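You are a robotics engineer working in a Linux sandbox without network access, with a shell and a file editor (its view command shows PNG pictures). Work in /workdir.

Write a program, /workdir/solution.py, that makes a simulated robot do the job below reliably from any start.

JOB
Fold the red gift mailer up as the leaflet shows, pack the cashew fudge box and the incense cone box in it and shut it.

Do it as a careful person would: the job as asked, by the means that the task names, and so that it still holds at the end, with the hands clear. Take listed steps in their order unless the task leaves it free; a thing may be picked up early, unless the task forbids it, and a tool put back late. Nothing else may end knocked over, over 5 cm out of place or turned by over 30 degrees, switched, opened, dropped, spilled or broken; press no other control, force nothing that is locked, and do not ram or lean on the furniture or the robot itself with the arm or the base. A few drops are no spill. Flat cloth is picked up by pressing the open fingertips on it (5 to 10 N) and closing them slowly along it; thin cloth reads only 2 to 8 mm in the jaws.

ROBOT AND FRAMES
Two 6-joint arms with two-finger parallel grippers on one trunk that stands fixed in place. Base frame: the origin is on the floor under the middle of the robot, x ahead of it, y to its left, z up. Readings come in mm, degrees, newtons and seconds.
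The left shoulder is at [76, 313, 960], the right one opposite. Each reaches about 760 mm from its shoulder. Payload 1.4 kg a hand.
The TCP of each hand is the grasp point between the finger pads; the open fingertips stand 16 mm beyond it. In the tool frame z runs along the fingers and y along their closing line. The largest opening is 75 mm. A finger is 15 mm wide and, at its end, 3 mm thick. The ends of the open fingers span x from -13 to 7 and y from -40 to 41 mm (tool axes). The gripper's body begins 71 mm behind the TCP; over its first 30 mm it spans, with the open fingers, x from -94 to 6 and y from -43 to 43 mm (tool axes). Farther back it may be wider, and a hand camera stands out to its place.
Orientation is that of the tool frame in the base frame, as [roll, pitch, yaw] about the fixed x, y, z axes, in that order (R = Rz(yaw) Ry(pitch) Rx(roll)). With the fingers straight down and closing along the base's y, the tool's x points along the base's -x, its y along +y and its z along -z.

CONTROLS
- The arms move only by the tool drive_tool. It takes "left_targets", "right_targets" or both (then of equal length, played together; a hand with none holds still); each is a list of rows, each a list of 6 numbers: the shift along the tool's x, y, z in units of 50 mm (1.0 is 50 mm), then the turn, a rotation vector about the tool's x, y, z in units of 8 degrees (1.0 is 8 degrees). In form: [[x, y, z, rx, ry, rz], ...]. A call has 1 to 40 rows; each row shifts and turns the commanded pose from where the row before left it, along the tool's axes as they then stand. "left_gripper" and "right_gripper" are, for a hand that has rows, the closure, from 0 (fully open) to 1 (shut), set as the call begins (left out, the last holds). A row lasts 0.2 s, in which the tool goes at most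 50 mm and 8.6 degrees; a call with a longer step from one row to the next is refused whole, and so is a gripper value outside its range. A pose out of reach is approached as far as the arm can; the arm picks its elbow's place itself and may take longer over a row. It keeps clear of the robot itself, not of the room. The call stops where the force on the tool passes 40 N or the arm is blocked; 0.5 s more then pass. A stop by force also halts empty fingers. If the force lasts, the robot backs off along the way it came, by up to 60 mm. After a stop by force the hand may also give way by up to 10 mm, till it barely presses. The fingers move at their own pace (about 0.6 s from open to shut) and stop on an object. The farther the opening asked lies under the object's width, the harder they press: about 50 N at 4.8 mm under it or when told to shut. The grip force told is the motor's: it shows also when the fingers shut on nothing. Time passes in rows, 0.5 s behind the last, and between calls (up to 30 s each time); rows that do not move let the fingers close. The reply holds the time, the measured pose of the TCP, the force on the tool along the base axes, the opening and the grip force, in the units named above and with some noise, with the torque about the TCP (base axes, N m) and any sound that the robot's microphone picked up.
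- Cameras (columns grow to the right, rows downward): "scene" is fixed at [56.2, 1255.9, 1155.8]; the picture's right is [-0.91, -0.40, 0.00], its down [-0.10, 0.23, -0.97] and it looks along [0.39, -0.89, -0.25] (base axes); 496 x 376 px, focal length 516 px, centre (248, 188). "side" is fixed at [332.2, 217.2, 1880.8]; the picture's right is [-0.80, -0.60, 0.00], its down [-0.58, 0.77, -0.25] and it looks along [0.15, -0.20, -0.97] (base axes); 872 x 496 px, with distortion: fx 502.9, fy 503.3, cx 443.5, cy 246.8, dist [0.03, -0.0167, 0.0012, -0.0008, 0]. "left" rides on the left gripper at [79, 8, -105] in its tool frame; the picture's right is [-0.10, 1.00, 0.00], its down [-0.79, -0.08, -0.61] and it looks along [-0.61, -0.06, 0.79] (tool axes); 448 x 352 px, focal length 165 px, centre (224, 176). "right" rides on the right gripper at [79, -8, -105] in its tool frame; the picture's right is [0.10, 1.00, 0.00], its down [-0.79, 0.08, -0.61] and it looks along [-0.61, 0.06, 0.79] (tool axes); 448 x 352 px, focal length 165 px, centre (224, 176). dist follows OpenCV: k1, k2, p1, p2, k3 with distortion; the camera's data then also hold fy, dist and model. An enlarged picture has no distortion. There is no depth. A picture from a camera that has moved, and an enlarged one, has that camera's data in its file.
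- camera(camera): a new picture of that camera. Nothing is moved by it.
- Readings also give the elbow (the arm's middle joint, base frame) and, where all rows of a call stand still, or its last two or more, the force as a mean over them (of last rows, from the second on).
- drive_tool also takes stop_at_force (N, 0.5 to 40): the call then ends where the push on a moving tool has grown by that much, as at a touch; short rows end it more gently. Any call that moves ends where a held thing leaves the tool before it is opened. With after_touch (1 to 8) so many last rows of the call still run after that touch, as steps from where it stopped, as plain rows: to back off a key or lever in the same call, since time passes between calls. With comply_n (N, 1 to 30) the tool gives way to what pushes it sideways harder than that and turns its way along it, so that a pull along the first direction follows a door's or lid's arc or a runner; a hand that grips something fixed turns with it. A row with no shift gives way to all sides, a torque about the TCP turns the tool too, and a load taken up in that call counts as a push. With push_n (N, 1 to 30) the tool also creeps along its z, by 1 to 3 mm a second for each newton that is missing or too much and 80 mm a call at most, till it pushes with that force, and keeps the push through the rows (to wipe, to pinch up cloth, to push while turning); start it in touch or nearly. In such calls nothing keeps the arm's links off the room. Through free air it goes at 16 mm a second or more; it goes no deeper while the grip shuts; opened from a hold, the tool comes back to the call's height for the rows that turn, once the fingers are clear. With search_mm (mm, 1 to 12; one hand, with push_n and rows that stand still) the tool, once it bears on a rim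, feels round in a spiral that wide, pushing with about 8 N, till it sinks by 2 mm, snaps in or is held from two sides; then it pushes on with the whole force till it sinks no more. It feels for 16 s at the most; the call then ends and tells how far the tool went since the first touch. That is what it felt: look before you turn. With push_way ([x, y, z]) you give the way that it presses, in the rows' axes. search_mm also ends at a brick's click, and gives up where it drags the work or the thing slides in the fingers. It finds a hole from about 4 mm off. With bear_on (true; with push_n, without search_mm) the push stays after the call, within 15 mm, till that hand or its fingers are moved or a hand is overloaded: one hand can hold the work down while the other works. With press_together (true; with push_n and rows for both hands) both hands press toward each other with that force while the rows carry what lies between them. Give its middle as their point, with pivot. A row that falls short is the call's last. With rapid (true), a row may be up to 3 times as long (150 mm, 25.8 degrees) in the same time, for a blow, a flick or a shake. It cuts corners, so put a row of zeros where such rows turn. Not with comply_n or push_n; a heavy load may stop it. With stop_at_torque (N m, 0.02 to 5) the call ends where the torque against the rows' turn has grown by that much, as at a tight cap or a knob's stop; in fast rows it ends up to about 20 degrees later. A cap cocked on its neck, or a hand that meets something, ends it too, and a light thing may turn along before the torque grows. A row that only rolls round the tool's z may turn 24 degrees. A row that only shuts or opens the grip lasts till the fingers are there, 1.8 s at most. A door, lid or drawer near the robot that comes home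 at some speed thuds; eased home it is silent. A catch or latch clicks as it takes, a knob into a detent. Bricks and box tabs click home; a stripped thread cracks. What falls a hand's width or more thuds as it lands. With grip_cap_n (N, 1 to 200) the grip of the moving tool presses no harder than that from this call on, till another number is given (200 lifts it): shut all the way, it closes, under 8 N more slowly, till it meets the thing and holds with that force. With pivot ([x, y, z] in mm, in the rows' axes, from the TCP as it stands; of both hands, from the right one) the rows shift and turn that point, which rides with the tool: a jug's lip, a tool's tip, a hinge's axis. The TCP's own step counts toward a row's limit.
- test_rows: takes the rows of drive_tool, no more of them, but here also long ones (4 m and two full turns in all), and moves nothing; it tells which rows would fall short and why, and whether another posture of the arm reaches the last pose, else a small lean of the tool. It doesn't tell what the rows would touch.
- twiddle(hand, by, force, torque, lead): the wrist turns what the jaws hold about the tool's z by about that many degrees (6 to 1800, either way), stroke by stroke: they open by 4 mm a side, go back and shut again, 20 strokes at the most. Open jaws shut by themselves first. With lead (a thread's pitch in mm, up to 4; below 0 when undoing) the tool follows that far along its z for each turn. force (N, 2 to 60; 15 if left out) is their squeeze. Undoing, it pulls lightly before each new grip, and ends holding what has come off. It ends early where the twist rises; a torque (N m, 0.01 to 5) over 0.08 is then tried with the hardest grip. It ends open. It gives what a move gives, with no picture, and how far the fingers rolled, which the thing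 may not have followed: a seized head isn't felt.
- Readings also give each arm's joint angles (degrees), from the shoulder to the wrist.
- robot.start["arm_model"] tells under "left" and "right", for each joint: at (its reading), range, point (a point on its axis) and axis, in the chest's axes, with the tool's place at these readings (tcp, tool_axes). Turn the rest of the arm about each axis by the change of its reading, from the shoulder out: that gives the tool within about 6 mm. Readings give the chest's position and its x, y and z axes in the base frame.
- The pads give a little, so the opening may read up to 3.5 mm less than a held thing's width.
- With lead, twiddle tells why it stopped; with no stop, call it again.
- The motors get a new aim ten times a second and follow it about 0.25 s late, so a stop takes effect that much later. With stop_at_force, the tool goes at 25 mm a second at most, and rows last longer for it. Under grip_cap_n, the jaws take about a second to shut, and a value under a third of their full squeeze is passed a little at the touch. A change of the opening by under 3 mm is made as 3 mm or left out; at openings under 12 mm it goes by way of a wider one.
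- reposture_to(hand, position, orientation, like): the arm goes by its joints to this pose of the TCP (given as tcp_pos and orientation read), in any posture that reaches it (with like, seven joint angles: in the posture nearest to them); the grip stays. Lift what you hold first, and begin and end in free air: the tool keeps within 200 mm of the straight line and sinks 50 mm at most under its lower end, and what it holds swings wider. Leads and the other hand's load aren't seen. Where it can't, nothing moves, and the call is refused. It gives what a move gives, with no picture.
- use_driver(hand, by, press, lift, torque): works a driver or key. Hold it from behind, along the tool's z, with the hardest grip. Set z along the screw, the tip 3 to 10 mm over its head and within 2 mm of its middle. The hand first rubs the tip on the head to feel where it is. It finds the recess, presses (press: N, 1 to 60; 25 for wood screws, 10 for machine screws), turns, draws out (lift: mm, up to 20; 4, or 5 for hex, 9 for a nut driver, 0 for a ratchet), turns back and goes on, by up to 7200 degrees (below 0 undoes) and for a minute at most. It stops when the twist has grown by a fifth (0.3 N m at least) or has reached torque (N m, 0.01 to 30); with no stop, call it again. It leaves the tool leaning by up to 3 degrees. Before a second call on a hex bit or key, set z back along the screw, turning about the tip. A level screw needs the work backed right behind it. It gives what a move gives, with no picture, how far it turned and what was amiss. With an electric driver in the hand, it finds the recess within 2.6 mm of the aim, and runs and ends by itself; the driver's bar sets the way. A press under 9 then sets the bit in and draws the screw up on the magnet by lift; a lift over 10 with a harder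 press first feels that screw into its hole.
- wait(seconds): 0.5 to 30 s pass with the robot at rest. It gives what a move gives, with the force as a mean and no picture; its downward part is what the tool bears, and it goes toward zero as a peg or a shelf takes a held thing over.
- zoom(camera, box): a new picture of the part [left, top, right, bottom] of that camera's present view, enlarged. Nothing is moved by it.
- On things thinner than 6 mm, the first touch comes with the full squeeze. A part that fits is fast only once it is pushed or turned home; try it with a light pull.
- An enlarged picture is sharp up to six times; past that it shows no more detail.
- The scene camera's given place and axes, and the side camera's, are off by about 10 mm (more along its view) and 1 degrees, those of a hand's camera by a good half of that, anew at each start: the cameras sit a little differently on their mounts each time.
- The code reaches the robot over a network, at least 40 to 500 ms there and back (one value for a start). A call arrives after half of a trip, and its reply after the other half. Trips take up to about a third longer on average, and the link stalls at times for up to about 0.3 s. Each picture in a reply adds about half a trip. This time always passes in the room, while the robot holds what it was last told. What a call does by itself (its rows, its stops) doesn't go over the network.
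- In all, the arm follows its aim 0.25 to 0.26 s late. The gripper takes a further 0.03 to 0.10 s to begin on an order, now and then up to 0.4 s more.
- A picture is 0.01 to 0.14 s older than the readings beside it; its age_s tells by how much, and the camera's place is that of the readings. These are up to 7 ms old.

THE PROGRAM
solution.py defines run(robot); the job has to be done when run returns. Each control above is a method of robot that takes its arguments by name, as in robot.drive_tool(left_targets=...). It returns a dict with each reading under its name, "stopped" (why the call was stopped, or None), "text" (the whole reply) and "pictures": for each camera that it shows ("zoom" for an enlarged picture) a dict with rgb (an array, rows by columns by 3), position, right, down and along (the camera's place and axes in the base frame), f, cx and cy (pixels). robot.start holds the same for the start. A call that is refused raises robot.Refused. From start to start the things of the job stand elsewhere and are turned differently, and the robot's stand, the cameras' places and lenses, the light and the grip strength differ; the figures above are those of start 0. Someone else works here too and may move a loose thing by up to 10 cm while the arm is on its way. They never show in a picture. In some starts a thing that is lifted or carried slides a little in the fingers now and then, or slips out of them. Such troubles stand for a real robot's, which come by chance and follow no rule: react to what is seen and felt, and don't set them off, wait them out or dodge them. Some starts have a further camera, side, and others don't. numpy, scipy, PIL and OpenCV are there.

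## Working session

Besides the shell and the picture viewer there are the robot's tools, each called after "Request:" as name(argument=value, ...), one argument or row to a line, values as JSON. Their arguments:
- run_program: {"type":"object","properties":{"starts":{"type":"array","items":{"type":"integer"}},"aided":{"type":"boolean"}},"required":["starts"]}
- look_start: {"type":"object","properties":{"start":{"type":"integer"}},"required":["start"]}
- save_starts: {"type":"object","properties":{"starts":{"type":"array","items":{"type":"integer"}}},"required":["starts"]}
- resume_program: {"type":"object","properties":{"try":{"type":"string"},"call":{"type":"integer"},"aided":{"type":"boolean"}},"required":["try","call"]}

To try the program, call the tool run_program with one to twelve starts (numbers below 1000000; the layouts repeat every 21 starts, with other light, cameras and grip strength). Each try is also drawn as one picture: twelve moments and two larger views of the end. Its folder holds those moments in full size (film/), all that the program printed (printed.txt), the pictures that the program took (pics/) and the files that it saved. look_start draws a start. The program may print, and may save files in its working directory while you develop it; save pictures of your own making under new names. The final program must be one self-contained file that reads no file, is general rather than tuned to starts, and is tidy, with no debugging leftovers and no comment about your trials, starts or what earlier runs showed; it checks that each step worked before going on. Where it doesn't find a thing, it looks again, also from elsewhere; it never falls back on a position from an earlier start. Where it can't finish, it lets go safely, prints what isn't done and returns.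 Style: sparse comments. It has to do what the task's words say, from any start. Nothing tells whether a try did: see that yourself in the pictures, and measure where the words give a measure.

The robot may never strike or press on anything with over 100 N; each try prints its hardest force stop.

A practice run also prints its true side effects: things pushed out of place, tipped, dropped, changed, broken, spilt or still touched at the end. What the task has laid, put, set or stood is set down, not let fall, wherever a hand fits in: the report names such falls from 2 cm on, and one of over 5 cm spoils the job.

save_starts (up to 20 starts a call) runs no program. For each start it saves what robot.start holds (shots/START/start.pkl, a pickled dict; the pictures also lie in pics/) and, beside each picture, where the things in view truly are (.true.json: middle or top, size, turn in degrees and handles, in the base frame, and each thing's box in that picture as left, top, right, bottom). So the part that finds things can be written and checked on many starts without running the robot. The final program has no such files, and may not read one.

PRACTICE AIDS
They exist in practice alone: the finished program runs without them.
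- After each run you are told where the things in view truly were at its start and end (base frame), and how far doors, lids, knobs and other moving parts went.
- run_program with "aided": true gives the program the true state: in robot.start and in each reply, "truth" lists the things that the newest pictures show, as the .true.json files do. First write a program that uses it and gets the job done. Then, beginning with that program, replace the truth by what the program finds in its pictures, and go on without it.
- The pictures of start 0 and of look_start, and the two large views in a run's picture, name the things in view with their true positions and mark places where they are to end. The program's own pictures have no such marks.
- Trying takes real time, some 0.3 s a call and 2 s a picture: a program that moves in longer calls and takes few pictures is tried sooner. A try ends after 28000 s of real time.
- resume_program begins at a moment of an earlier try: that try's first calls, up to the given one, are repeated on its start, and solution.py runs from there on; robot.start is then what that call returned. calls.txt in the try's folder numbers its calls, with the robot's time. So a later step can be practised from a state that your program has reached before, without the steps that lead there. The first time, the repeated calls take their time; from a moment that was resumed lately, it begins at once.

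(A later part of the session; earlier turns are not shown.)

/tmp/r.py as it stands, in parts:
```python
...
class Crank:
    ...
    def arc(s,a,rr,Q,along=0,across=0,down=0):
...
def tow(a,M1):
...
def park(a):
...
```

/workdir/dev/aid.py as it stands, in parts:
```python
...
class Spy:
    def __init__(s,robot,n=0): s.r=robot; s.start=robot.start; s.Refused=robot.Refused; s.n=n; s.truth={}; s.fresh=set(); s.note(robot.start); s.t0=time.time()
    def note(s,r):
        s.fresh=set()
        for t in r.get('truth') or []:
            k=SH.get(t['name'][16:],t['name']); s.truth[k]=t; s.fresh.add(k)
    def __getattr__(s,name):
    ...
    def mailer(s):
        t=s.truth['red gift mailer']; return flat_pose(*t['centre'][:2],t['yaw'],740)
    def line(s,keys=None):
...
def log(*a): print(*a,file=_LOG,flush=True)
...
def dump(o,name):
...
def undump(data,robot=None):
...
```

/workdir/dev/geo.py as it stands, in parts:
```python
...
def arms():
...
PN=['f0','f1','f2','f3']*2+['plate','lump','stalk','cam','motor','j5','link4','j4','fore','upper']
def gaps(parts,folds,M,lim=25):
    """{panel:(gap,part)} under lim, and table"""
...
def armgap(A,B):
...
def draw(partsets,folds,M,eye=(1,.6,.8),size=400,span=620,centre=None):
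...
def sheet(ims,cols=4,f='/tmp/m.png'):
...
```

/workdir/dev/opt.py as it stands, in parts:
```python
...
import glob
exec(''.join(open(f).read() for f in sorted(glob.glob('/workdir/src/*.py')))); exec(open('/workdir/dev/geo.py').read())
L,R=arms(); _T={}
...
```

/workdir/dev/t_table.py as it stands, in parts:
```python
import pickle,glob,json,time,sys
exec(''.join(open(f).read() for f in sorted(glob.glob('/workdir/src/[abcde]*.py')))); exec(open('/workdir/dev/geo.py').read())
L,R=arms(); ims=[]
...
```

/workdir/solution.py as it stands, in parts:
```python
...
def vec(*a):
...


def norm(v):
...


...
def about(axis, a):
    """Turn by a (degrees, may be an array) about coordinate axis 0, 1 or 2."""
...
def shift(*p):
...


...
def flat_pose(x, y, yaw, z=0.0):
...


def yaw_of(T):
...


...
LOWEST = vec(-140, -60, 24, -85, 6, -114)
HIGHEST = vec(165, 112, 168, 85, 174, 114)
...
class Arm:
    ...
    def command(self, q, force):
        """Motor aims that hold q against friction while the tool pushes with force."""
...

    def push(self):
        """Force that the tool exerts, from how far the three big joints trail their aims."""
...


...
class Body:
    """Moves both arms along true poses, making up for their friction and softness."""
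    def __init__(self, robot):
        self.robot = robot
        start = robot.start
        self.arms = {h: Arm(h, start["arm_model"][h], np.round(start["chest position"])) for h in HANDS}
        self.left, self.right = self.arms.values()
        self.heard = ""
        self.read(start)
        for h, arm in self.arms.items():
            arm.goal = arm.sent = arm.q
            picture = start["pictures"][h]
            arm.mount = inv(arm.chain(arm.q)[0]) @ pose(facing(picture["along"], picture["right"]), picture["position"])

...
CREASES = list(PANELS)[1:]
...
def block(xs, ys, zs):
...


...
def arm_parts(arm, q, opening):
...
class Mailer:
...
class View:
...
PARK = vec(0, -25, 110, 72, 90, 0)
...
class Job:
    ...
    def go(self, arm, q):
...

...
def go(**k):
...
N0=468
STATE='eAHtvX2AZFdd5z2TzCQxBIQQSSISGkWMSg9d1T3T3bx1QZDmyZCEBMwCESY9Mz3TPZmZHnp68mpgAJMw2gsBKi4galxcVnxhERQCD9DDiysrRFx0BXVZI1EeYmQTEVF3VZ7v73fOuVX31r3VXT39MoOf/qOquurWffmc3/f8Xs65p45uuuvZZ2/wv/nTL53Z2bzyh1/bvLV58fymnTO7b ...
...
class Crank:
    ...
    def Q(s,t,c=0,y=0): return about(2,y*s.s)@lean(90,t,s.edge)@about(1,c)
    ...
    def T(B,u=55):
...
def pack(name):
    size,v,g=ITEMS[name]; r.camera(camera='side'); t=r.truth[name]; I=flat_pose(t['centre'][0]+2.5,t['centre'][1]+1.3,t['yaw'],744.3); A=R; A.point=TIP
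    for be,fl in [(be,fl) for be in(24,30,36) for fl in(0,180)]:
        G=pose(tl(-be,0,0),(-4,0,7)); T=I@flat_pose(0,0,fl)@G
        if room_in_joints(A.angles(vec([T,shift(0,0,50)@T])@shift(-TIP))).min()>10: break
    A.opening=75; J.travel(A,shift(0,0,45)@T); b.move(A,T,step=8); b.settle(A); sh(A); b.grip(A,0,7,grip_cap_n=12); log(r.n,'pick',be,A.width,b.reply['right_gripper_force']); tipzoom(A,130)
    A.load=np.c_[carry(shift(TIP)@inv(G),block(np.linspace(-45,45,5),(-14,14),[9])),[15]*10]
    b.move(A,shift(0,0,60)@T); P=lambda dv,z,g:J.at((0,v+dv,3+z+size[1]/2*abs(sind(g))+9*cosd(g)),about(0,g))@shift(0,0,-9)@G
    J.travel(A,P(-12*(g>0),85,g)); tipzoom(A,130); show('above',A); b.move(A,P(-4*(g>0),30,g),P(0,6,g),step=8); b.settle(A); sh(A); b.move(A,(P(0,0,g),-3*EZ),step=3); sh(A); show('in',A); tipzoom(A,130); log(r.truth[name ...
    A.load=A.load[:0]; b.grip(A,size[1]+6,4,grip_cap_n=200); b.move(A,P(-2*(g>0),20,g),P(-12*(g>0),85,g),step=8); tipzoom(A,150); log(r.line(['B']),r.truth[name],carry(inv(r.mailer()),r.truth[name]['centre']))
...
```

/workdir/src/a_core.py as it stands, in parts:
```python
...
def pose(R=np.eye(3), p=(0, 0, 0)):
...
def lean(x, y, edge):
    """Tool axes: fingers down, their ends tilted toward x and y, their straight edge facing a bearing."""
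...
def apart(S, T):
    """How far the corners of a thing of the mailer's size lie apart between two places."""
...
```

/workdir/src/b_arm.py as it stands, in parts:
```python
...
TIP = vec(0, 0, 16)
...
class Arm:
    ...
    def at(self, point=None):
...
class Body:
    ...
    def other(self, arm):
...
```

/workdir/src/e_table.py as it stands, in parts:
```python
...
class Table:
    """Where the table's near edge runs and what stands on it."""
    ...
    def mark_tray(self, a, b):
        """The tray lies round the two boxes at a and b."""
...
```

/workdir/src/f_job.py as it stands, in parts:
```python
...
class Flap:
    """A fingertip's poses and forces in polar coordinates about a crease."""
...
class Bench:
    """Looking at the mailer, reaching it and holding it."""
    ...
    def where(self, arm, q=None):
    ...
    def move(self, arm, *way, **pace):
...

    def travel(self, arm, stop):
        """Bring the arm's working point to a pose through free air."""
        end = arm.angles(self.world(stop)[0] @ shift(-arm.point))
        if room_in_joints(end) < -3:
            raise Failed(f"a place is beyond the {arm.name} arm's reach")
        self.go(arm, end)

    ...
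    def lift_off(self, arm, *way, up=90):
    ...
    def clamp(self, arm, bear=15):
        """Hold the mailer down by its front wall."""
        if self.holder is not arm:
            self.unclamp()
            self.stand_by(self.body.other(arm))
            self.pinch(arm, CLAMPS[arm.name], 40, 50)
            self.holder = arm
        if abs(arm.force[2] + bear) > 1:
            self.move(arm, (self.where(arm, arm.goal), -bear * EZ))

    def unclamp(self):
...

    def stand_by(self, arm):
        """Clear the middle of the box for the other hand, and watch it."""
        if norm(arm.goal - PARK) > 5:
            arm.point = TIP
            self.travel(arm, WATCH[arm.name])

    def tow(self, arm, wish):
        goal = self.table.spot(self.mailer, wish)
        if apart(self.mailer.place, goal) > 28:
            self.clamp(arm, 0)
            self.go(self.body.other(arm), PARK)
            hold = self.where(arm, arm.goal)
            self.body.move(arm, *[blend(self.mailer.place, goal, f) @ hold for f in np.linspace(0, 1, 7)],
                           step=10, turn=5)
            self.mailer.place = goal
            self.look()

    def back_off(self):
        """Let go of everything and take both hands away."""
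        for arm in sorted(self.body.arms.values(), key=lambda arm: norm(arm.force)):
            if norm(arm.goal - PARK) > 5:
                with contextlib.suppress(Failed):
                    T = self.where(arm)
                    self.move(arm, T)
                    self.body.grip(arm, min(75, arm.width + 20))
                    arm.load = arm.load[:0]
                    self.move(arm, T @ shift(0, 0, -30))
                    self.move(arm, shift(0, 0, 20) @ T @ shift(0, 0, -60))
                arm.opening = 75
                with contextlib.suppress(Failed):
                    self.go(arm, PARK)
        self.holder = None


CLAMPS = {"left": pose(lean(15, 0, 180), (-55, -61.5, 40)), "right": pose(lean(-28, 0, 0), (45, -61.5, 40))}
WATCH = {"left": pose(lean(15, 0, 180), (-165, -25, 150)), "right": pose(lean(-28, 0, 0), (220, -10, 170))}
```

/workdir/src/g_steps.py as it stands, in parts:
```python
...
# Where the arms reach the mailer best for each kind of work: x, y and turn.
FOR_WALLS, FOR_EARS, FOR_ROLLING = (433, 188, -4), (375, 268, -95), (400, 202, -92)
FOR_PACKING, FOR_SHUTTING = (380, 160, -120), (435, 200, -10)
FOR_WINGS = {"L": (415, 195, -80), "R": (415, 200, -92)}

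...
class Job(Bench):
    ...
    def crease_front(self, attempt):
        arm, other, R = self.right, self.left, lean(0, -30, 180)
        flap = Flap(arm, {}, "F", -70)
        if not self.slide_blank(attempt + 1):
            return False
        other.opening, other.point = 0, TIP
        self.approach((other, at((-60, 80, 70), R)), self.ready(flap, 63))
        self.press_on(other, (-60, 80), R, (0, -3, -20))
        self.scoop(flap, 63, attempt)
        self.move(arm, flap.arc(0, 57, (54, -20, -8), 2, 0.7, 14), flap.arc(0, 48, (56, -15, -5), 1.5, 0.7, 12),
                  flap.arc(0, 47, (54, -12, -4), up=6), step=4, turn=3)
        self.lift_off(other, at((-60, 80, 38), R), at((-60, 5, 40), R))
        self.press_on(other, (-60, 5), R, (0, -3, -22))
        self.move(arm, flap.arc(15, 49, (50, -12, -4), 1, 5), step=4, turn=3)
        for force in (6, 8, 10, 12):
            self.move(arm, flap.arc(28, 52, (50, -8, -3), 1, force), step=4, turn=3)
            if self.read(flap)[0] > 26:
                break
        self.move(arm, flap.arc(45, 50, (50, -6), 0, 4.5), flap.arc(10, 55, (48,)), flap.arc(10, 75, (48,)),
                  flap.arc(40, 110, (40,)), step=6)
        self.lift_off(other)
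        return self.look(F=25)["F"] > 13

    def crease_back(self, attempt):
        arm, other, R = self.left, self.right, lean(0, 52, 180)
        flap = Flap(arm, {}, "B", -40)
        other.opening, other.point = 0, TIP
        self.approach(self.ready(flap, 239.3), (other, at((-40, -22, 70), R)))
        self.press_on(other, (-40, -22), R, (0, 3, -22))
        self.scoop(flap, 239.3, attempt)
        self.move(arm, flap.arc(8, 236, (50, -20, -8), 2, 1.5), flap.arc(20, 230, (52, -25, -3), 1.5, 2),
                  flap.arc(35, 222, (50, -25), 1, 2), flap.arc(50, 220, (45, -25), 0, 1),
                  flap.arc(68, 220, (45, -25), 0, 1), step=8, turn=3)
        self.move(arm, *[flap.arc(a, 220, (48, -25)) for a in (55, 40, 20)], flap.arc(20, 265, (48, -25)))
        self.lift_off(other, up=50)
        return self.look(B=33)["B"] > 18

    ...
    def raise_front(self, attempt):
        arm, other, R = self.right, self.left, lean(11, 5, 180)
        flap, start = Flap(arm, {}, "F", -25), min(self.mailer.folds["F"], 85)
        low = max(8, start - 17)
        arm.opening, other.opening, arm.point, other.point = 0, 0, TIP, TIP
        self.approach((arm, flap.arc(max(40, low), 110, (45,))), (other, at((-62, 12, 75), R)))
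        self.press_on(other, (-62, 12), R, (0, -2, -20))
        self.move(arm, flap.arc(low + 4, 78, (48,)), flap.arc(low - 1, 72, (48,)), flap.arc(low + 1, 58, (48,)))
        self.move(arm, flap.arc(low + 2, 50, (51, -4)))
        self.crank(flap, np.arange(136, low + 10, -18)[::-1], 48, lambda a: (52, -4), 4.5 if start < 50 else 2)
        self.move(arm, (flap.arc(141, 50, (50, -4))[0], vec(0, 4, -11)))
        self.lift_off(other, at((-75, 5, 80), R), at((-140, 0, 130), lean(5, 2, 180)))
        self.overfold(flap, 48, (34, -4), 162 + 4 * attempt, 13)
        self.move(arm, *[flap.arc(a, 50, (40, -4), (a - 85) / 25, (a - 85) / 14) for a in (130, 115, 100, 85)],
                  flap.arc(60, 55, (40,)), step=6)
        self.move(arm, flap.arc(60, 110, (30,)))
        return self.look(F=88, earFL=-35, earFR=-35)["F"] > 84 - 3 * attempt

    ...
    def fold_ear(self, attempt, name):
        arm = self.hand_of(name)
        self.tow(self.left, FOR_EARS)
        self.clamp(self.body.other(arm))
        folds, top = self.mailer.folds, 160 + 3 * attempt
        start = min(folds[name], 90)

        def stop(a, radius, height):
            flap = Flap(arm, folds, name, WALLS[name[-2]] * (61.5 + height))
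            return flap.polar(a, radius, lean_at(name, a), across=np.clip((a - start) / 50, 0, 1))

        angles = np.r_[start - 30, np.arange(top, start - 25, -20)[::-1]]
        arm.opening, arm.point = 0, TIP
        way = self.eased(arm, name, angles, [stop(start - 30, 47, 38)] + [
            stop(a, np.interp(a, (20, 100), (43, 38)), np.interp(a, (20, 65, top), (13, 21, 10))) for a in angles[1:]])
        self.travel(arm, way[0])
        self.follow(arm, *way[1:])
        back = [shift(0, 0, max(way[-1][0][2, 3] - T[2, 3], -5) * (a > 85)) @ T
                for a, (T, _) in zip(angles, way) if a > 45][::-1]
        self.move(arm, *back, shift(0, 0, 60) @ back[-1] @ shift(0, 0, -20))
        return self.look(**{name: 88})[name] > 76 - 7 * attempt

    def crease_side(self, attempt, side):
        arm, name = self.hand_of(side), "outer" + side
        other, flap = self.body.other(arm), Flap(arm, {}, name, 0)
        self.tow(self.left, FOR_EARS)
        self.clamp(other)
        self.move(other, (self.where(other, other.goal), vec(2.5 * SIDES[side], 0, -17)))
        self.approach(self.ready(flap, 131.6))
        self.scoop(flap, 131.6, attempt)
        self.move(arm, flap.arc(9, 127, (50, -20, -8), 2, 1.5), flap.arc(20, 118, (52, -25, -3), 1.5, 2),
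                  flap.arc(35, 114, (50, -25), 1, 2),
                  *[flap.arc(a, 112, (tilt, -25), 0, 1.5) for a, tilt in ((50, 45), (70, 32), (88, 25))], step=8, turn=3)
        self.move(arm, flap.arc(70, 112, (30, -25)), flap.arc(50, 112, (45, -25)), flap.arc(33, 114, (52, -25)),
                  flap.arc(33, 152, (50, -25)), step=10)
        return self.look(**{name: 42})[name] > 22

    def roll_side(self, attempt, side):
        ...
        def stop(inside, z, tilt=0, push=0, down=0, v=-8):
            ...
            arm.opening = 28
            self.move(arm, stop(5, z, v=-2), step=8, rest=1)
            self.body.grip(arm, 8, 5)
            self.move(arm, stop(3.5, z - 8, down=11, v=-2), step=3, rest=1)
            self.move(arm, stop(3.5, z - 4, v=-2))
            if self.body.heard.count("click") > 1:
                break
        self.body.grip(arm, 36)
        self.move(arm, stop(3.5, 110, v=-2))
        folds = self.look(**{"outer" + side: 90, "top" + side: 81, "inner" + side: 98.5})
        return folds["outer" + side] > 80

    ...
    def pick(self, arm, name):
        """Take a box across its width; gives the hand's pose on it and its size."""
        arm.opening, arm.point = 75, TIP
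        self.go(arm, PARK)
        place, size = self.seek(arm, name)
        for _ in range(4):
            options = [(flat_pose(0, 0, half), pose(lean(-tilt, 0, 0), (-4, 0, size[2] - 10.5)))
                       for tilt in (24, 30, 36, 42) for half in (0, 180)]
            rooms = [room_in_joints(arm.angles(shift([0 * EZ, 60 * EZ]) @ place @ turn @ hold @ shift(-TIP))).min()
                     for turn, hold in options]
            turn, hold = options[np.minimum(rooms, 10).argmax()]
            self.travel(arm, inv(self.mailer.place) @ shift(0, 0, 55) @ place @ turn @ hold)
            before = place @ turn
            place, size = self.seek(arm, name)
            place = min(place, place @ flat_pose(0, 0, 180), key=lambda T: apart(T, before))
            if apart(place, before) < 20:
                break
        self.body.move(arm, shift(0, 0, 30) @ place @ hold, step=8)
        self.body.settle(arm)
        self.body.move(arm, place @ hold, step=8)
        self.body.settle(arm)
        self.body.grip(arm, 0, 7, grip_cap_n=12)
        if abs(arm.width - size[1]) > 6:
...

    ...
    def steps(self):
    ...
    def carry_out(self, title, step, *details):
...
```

```bash
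cd /workdir && cat > dev/hooks.py <<'E'
# dev hooks: TRUTH (use truth in look), STOP (last step index+1), SNAP (extra scene zooms after each drive in these steps)
TRUTH=False; STOP=99; SNAP=(); TRIES=4
def sh(a,tag=''):
    M=J.mailer.place
    log(r.n,tag,a.name[0],J.where(a,a.goal)[:3,3].round(),J.where(a)[:3,3].round(),'F',M[:3,:3].T@a.push(),'w',a.width)
def mline(m): return f"{m.place[:2,3]} {yaw_of(m.place):.1f} "+' '.join(f'{k}={v:.0f}' for k,v in m.folds.items() if abs(v)>=1.5)
def jpg(v): return cv2.imencode('.jpg',np.uint8(v.rgb),[cv2.IMWRITE_JPEG_QUALITY,97,cv2.IMWRITE_JPEG_SAMPLING_FACTOR,cv2.IMWRITE_JPEG_SAMPLING_FACTOR_444])[1]
_fit=fit_mailer; _look=Bench.look; _read=Bench.read; _find=find_box; _drive=Body.drive
def true_state(m):
    if 'red gift mailer' not in r.seen: return None
    return Mailer(shift(*J.off,J.table.z-740)@r.mailer(),m.folds|{k:r.truth[k]['now'] for k in CREASES if k in r.seen})
def fit_mailer(views,mailer,*a,**k):
    t=true_state(mailer); t0=time.process_time()
    dump(dict(views=[(jpg(v),v.f,v.centre,v.T,v.hidden) for v in views],guess=mailer,args=a,true=t,seen=r.seen,step=J.step,force=[norm(x.force) for x in(L,R)],q=[L.q,R.q],width=[L.width,R.width],tilt=r.truth.get('red gift mailer')),f'fit_{r.n:04d}.bin')
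    if TRUTH:
        out=_fit(views,t or mailer,{}); ok=out[1]>.7 and apart(out[0].place,(t or mailer).place)<8
        log(r.n,' look',mline(t or mailer),'| moved %.0f, fit off %.1f q=%.2f'%(apart(mailer.place,(t or mailer).place),apart(out[0].place,(t or mailer).place),out[1]),'unseen',[k for k in a[0] if k not in r.seen],'tilt',r.truth['red gift mailer']['tilt'])
        return (out[0] if ok else t or mailer),1
    out=_fit(views,mailer,*a,**k)
    log(r.n,' look',mline(out[0]),'q=%.2f'%out[1],'%.1fs'%(time.process_time()-t0),*(['| off %.1f'%apart(out[0].place,t.place)]+[f'{k}:{t.folds[k]:.0f}' for k in CREASES if k in r.seen and abs(t.folds[k]-out[0].folds[k])>3] if t else [])); return out
def look(s,**k):
    r.seen=set(); return _look(s,**k)
Bench.look=look
def read(s,flap):
    out=_read(s,flap); F=flap.axes.T@s.mailer.place[:3,:3].T@flap.arm.push(); log(r.n,'  read %.0f/%.1f'%out,(F@about(0,out[0]))[1:]); return out
Bench.read=read
def find_box(views,name,*a):
    out=_find(views,name,*a); t=r.truth.get(name); dump(dict(views=[(jpg(v),v.f,v.centre,v.T,v.hidden) for v in views],name=name,true=t,args=a),f'box_{r.n:04d}_{name[0]}.bin')
    log(r.n,' box',name[:6],out and (out[0][:3,3],round(yaw_of(out[0])),out[1][1]),t and (t['centre'],t['yaw'],t['tilt'])); return out
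def drive(s,plans,*a,**k):
    _drive(s,plans,*a,**k)
    for A in plans:
        if J.mailer is not None and J.step:
            print(r.n,J.step,sys._getframe(2).f_back.f_code.co_name,A.name[0],J.where(A,A.goal)[:3,3].round(),J.where(A)[:3,3].round(),(J.mailer.place[:3,:3].T@A.force).round(1),(J.mailer.place[:3,:3].T@A.push()).round(),A.width,s.reply[A.name+'_gripper_force'],file=_TRACE,flush=True)
            if J.step in SNAP: r.zoom(camera=A.name,box=[74,100,374,336]); print('    ',r.line(),file=_TRACE,flush=True)
Body.drive=drive
import sys
_TRACE=open('trace.txt','w')
def begin(robot):
    global r,J,b,L,R
    r=Spy(robot,N0); J=undump(base64.b64decode(STATE),r) if STATE else Job(r); b=J.body; L,R=b.left,b.right
    if STATE: b.read(robot.start)
    else: J.step=0; J.off=(0,0)
def run(robot):
    begin(robot); steps=J.steps()
    while J.step<min(STOP,len(steps)):
        title,step,*details=steps[J.step]; log('==',J.step,title,'call',r.n,f'{time.time()-r.t0:.0f}s','clock',b.reply.get('clock'))
        def logged(attempt,*a):
            if attempt>=TRIES: return False
            try: ok=step(attempt,*a)
            except Failed as e: log(r.n,'  FAILED',J.step,attempt,e); raise
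            if not ok: log(r.n,'  NOT OK',J.step,attempt)
            return ok
        if not J.carry_out(title,logged,*details): log('GAVE UP',J.step); break
        if not J.step:
            if 'red gift mailer' in r.truth: J.off=J.mailer.place[:2,3]-r.mailer()[:2,3]
            log(mline(J.mailer),'z',J.table.z,'off',J.off,'edge',J.table.edge,[c.name for c in J.cameras])
        J.step+=1; dump(J,f'ck_{J.step}_{r.n}.bin')
    if STOP>50: J.back_off()
    log('END',J.step,r.n,f'{time.time()-r.t0:.0f}s')
E
sed -i "s/s.truth={}; s.fresh=set();/s.truth={}; s.fresh=set(); s.seen=set();/; s/s.truth\[k\]=t; s.fresh.add(k)/s.truth[k]=t; s.fresh.add(k); s.seen.add(k)/" dev/aid.py
cat > dev/mk.py <<'E'
# mk.py 'CODE or file' [RUN STEP] : build a dev solution.py (optionally resuming a checkpoint; RUN like 080_start3)
import sys,glob,base64,re,json,os
os.chdir('/workdir')
s=''.join(open(f).read() for f in sorted(glob.glob('src/*.py')))+'\n'+open('dev/aid.py').read()+open('dev/hooks.py').read()
if len(sys.argv)>2:
    f=sorted(glob.glob(f'runs/{sys.argv[2]}/ck_{sys.argv[3]}_*.bin'))[-1]; n=int(f[:-4].split('_')[-1]); d=os.path.dirname(f)
    s+=f"N0={n}\nSTATE='{base64.b64encode(open(f,'rb').read()).decode()}'\n"; print('resume',d[5:],n)
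else: s+="N0=0\nSTATE=None\n"
open('solution.py','w').write(s+(open(sys.argv[1]).read() if os.path.exists(sys.argv[1]) else sys.argv[1]+'\n'))
E
cat > dev/dry.py <<'E'
# dry.py layouts... [-v] : ideal robot, no physics; per step joint room and gaps. SHOW=step draws that step
import os,sys,pickle,traceback,glob,json,time
exec(compile(''.join(open(f).read() for f in sorted(glob.glob('/workdir/src/*.py'))),'solution','exec')); exec(open('/workdir/dev/geo.py').read())
V='-v' in sys.argv; IMS=[]; SHOW=eval(os.environ.get('SHOW','-1')); exec(os.environ.get('SET',''))
class Fake:
    class Refused(Exception): pass
    def __getattr__(s,n): return lambda **k:dict(s.start,text='clock',stopped=None)
MOV={1:[],2:['F','earF'],3:['B','earB','lid','wing','tuck'],4:['B','earB','lid','wing','tuck'],5:['F','earF'],6:['earBR'],7:['earFR'],8:['earBL'],9:['earFL'],10:['outerL','topL','innerL'],11:['outerR','topR','innerR'],12:['outerR','topR','innerR','earFR','earBR'],13:['outerL','topL','innerL','earFL','earBL'],16:['wingL'],17:['wingR'],18:['tuck'],19:['tuck','lid','wing']}
def drive(s,plans,rest=0,**o):
    n=max(len(p) for p in plans.values()); w=[f.name for f in traceback.extract_stack()[::-1] if f.filename=='solution' and f.name not in('move','swing','track','pursue','follow','go')][0]; S['t']+=.2*(n+rest)+.8; S['n']+=1
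    def note(k,v): S[k]=min(S.get(k,(999,)),v+(w,))
    for i in range(n):
        for a,p in plans.items():
            if p: a.q,a.force=p[min(i,len(p)-1)]; a.goal=a.sent=a.q; m=np.minimum(a.q-LOWEST,HIGHEST-a.q); note('room',(round(m.min()),a.name[0]+str(m.argmin()+1)))
        if i%3==0 or i==n-1:
            P=[arm_parts(x,x.q,x.opening) for x in s.arms.values()]; Q=P[a.side<0]; note('arms',armgap(*P)); note('beam',armgap(Q[:-1],[block((-75,156),(-400,400),(830,895))])[:2])
            note('table',min((round(p[:,2].min()-740),k) for k,p in zip(PN,Q) if k not in('f0','f1')))
            for k,(g,part) in gaps([p+1000*(x in('f0','f1')) for x,p in zip(PN,Q)],J.mailer.folds,J.mailer.place,12).items():
                if k!='table' and w!='tow' and not k.startswith(tuple(MOV.get(K,[]))): note('card',(g,a.name[0]+part,k))
    for a in plans:
        a.width=W if o.get('grip_cap_n')==12 or len(a.load) else max(a.opening,2.5); note('lag',(-round(abs(a.command(a.q,a.force)-a.q).max()),a.name[0]))
    s.heard+='click'
    if K==SHOW: IMS.append(draw([arm_parts(x,x.q,x.opening) for x in s.arms.values()],J.mailer.folds,J.mailer.place,eye=eval(os.environ.get('EYE','(1,.1,.35)')),size=320))
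Body.drive=drive
def look(s,**k): s.mailer.folds|=k; S['looks']+=1; return s.mailer.folds
Bench.look=look
_sc=Job.scoop
def scoop(*a):
    try: _sc(*a)
    except Failed as e:
        if 'under' not in str(e): raise
Job.scoop=scoop
def seek(s,arm,name):
    global W
    W=GOODS[name][1]; return flat_pose(*T[name]['centre'][:2],T[name]['yaw'],743),vec(GOODS[name])
Job.seek=seek
exec(open('/workdir/dev/dry_extra.py').read())
for lay in [int(a) for a in sys.argv[1:] if a.isdigit()]:
    Fake.start=pickle.load(open(f'/workdir/shots/{lay}/start.pkl','rb')); J=Job(Fake()); T={}
    for f in glob.glob(f'/workdir/shots/{lay}/pics/*.true.json'): T|={t['name']:t for t in json.load(open(f))['things']}
    t=T['red gift mailer']; J.mailer=Mailer(flat_pose(*t['centre'][:2],t['yaw'],740)); J.table=Table([View(Fake.start['pictures']['side'])],J.mailer); J.table.edge={1:332,0:295,5:298}.get(lay%21,245)
    J.table.taken[:,:110]=0; J.table.mark_tray(*[vec(T[n]['centre']) for n in GOODS]); tot=0
    for a in J.body.arms.values(): a.q=a.goal=a.sent=PARK
    for K,(title,step,*d) in list(enumerate(J.steps()))[1:int(os.environ.get('STOP',99))]:
        S=dict(t=0,n=0,looks=0)
        try: step(0,*d)
        except Failed as e: print(lay,K,'FAILED',e,[f'{f.name}:{f.lineno}' for f in traceback.extract_tb(sys.exc_info()[2])][1:]); break
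        bad={k:v for k,v in S.items() if isinstance(v,tuple) and v[0]<dict(room=4,arms=20,beam=15,table=10,card=6,lag=-14)[k]}; tot+=S['t']
        if V or bad: print(lay,K,title,J.mailer.place[:2,3].round(),*(['%ds %dc %dl'%(S['t'],S['n'],S['looks'])] if V else []),*[f'{k}={v}'.replace("'",'').replace(' ','') for k,v in bad.items()])
    print(lay,'total %ds'%tot)
if IMS: sheet(IMS[::len(IMS)//15+1],5)
E
touch dev/dry_extra.py; time python3 dev/dry.py 7 -v
```

```text
7 1 lay the blank ready [433. 188.] 24s 4c 2l
7 2 crease the front wall [433. 188.] 48s 17c 2l
7 3 crease the back wall [433. 188.] 39s 13c 2l card=(-6,rplate,F,lift_off)
7 4 stand the back wall up [433. 188.] 48s 17c 2l card=(-2,rplate,F,lift_off)
7 5 stand the front wall up [433. 188.] 53s 21c 2l arms=(11,plate,f2,lift_off)
7 6 FAILED a place is beyond the right arm's reach ['fold_ear:1480', 'tow:1259', 'clamp:1238', 'stand_by:1254', 'travel:1199']
7 total 213s
real	0m6.124s
user	0m5.832s
sys	0m0.353s
```

```bash
cd /workdir && cat > dev/ed.py <<'E'
import glob
def ed(a,b,n=1):
    fs=[f for f in glob.glob('/workdir/src/*.py') if a in open(f).read()]
    assert len(fs)==1,(len(fs),a); s=open(fs[0]).read(); assert s.count(a)==n,(s.count(a),a); open(fs[0],'w').write(s.replace(a,b))
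def redef(name,text):
    """replace a def/class (by its first line's start, with indentation) by text"""
    import re
    for f in glob.glob('/workdir/src/*.py'):
        s=open(f).read(); m=re.search(r'^( *)(def|class) '+name+r'\b',s,re.M)
        if m:
            e=re.search(r'\n+(?= {0,%d}\S)|\n*\Z'%len(m[1]),s[m.end():]); open(f,'w').write(s[:m.start()]+text.strip('\n')+s[m.end()+e.start():]); return
    assert 0,name
E
python3 - <<'E'
exec(open('/workdir/dev/ed.py').read())
ed('''            self.clamp(arm, 0)
            self.go(self.body.other(arm), PARK)
''','''            if self.holder is not arm:
                self.unclamp()
            self.park(self.body.other(arm))
            self.clamp(arm, 0)
''')
ed('''    def travel(self, arm, stop):''','''    def park(self, arm):
        arm.opening = 75
        self.go(arm, PARK)

    def travel(self, arm, stop):''')
ed('''                arm.opening = 75
                with contextlib.suppress(Failed):
                    self.go(arm, PARK)''','''                with contextlib.suppress(Failed):
                    self.park(arm)''')
ed('''        arm, other, R = self.left, self.right, lean(0, 52, 180)
''','''        arm, other, R = self.left, self.right, lean(5, 38, 180)
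''')
ed('flap.arc(45, 50, (50, -6), 0, 4.5)','flap.arc(36, 50, (50, -6), 0, 4.5)')
ed('''        self.lift_off(other, up=50)''','''        self.lift_off(other, up=60)''')
ed('at((-75, 5, 80), R), at((-140, 0, 130), lean(5, 2, 180))','at((-80, 10, 80), R), at((-145, 3, 130), lean(5, 2, 180))')
E
python3 dev/dry.py 7 -v; python3 dev/dry.py 1 0
```

```text
7 1 lay the blank ready [433. 188.] 24s 4c 2l
7 2 crease the front wall [433. 188.] 48s 17c 2l
7 3 crease the back wall [433. 188.] 39s 13c 2l
7 4 stand the back wall up [433. 188.] 48s 17c 2l card=(-2,rplate,F,lift_off)
7 5 stand the front wall up [433. 188.] 53s 21c 2l arms=(11,plate,f2,lift_off)
7 6 fold the back right ear in [375. 289.] 43s 20c 3l card=(2,rplate,wingR,fold_ear)
7 7 fold the front right ear in [375. 289.] 27s 13c 1l room=(2,r4,travel) card=(2,rf2,F,fold_ear)
7 8 FAILED a place is beyond the left arm's reach ['fold_ear:1486', 'clamp:1242', 'stand_by:1258', 'travel:1203']
7 total 284s
1 4 stand the back wall up [433. 188.] card=(-2,rplate,F,lift_off)
1 5 stand the front wall up [433. 188.] arms=(11,plate,f2,lift_off)
1 6 fold the back right ear in [411. 268.] card=(3,rplate,wingR,fold_ear)
1 7 fold the front right ear in [411. 268.] card=(1,rf2,F,fold_ear)
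1 8 FAILED a place is beyond the left arm's reach ['fold_ear:1486', 'clamp:1242', 'stand_by:1258', 'travel:1203']
1 total 302s
0 4 stand the back wall up [433. 188.] card=(-2,rplate,F,lift_off)
0 5 stand the front wall up [433. 188.] arms=(11,plate,f2,lift_off)
0 6 fold the back right ear in [375. 268.] card=(3,rplate,wingR,fold_ear)
0 7 fold the front right ear in [375. 268.] card=(2,rf2,F,fold_ear)
0 8 FAILED a place is beyond the left arm's reach ['fold_ear:1486', 'clamp:1242', 'stand_by:1258', 'travel:1203']
0 total 301s
```

```bash
cd /workdir && python3 - <<'E'
exec(open('/workdir/dev/ed.py').read())
import re
ed('self.stand_by(self.body.other(arm))','self.park(self.body.other(arm))')
ed('''    def stand_by(self, arm):
        """Clear the middle of the box for the other hand, and watch it."""
        if norm(arm.goal - PARK) > 5:
            arm.point = TIP
            self.travel(arm, WATCH[arm.name])

''','')
ed('''WATCH = {"left": pose(lean(15, 0, 180), (-165, -25, 150)), "right": pose(lean(-28, 0, 0), (220, -10, 170))}
''','')
ed('''            if self.holder is not arm:
                self.unclamp()
            self.park(self.body.other(arm))
            self.clamp(arm, 0)
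''','''            self.clamp(arm, 0)
            self.park(self.body.other(arm))
''')
E
python3 dev/dry.py 7 -v | tail -n +8; python3 dev/dry.py 1 0 | grep -v -E '^[0-9]+ [4567] '
```

```text
7 8 fold the back left ear in [375. 289.] 54s 22c 2l room=(2,r6,travel) card=(5,lplate,wingL,fold_ear)
7 9 fold the front left ear in [375. 289.] 23s 13c 1l card=(4,lf3,F,fold_ear)
7 10 FAILED a move is beyond the left arm's reach ['crease_side:1507', 'move:1184', 'move:361', 'track:357']
7 total 362s
1 8 fold the back left ear in [411. 268.] card=(-5,lplate,wingL,fold_ear)
1 9 fold the front left ear in [411. 268.] card=(4,lf3,F,fold_ear)
1 10 fold the left wall up [411. 268.] room=(0,l4,crease_side) card=(-8,lf3,wingL,scoop)
1 11 fold the right wall up [411. 268.] room=(0,l4,travel) arms=(19,plate,f0,crease_side) card=(-8,rf3,wingR,scoop)
1 12 lock the right wall [406. 202.] card=(-3,rf3,tuck,roll_side)
1 13 lock the left wall [406. 202.] card=(-5,lj5,tuck,roll_side)
1 14 FAILED a place is beyond the right arm's reach ['pack:1558', 'approach:1211', 'travel:1203']
1 total 555s
0 9 fold the front left ear in [375. 268.] card=(4,lf3,F,fold_ear)
0 10 fold the left wall up [375. 268.] room=(2,l4,crease_side) card=(-8,lf3,wingL,scoop)
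0 11 fold the right wall up [375. 268.] room=(3,l4,travel) arms=(19,plate,f0,crease_side) card=(-8,rf3,wingR,scoop)
0 12 lock the right wall [400. 202.] card=(-3,rf3,tuck,roll_side)
0 13 lock the left wall [400. 202.] card=(-5,lj5,tuck,roll_side)
0 14 pack the cashew fudge box [398. 160.] room=(2,r4,travel) card=(0,lf2,tuck,park)
0 15 pack the incense cone box [398. 160.] room=(2,r4,pick) card=(1,rj5,tuck,pack)
0 total 798s
```

```bash
cd /workdir && python3 - <<'E'
exec(open('/workdir/dev/ed.py').read())
ed('''FOR_WALLS, FOR_EARS, FOR_ROLLING = (433, 188, -4), (375, 268, -95), (400, 202, -92)
FOR_PACKING, FOR_SHUTTING = (380, 160, -120), (435, 200, -10)
''','''FOR_WALLS, FOR_ROLLING = (433, 188, -4), (400, 202, -92)
FOR_PACKING, FOR_SHUTTING = (375, 135, -120), (435, 200, -10)
FOR_EARS = {"L": (380, 255, -83), "R": (375, 255, -95)}
''')
ed('''        self.tow(self.left, FOR_EARS)
        self.clamp(self.body.other(arm))''','''        self.tow(self.body.other(arm), FOR_EARS[name[-1]])
        self.clamp(self.body.other(arm))''')
ed('self.tow(self.left, FOR_EARS)','self.tow(other, FOR_EARS["L"])')
ed('Flap(arm, {}, name, 0)','Flap(arm, {}, name, SV)')
ed('if apart(self.mailer.place, goal) > 28:','if apart(self.mailer.place, goal) > 20:')
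ed('self.move(arm, stop(3.5, 110, v=-2))','self.move(arm, stop(3.5, 85, v=-8), stop(-25, 115, v=-35))')
ed('for tilt in (24, 30, 36, 42)','for tilt in (28, 34, 40)')
E
SET='SV=-32' python3 dev/dry.py 7 | grep -v -E '^[0-9]+ [45] '; SET='SV=-8' python3 dev/dry.py 1  | grep -v -E '^[0-9]+ [45] '; SET='SV=0' SHOW=13 EYE='(0,1,.1)' STOP=14 python3 dev/dry.py 0 >/dev/null
```

```text
7 6 fold the back right ear in [375. 288.] card=(2,rplate,wingR,fold_ear)
7 7 fold the front right ear in [375. 288.] room=(2,r6,travel) card=(2,rf2,F,fold_ear)
7 8 FAILED a move is beyond the right arm's reach ['fold_ear:1477', 'tow:1260', 'move:361', 'track:357']
7 total 283s
1 6 fold the back right ear in [411. 255.] card=(3,rplate,wingR,fold_ear)
1 7 fold the front right ear in [411. 255.] room=(2,r6,travel) card=(1,rf2,F,fold_ear)
1 8 fold the back left ear in [413. 255.] card=(5,lplate,wingL,fold_ear)
1 9 fold the front left ear in [413. 255.] card=(5,lf3,F,fold_ear)
1 10 fold the left wall up [413. 255.] card=(-4,lf3,wingL,scoop)
1 11 FAILED a place is beyond the right arm's reach ['crease_side:1503', 'approach:1211', 'travel:1203']
1 total 408s
```

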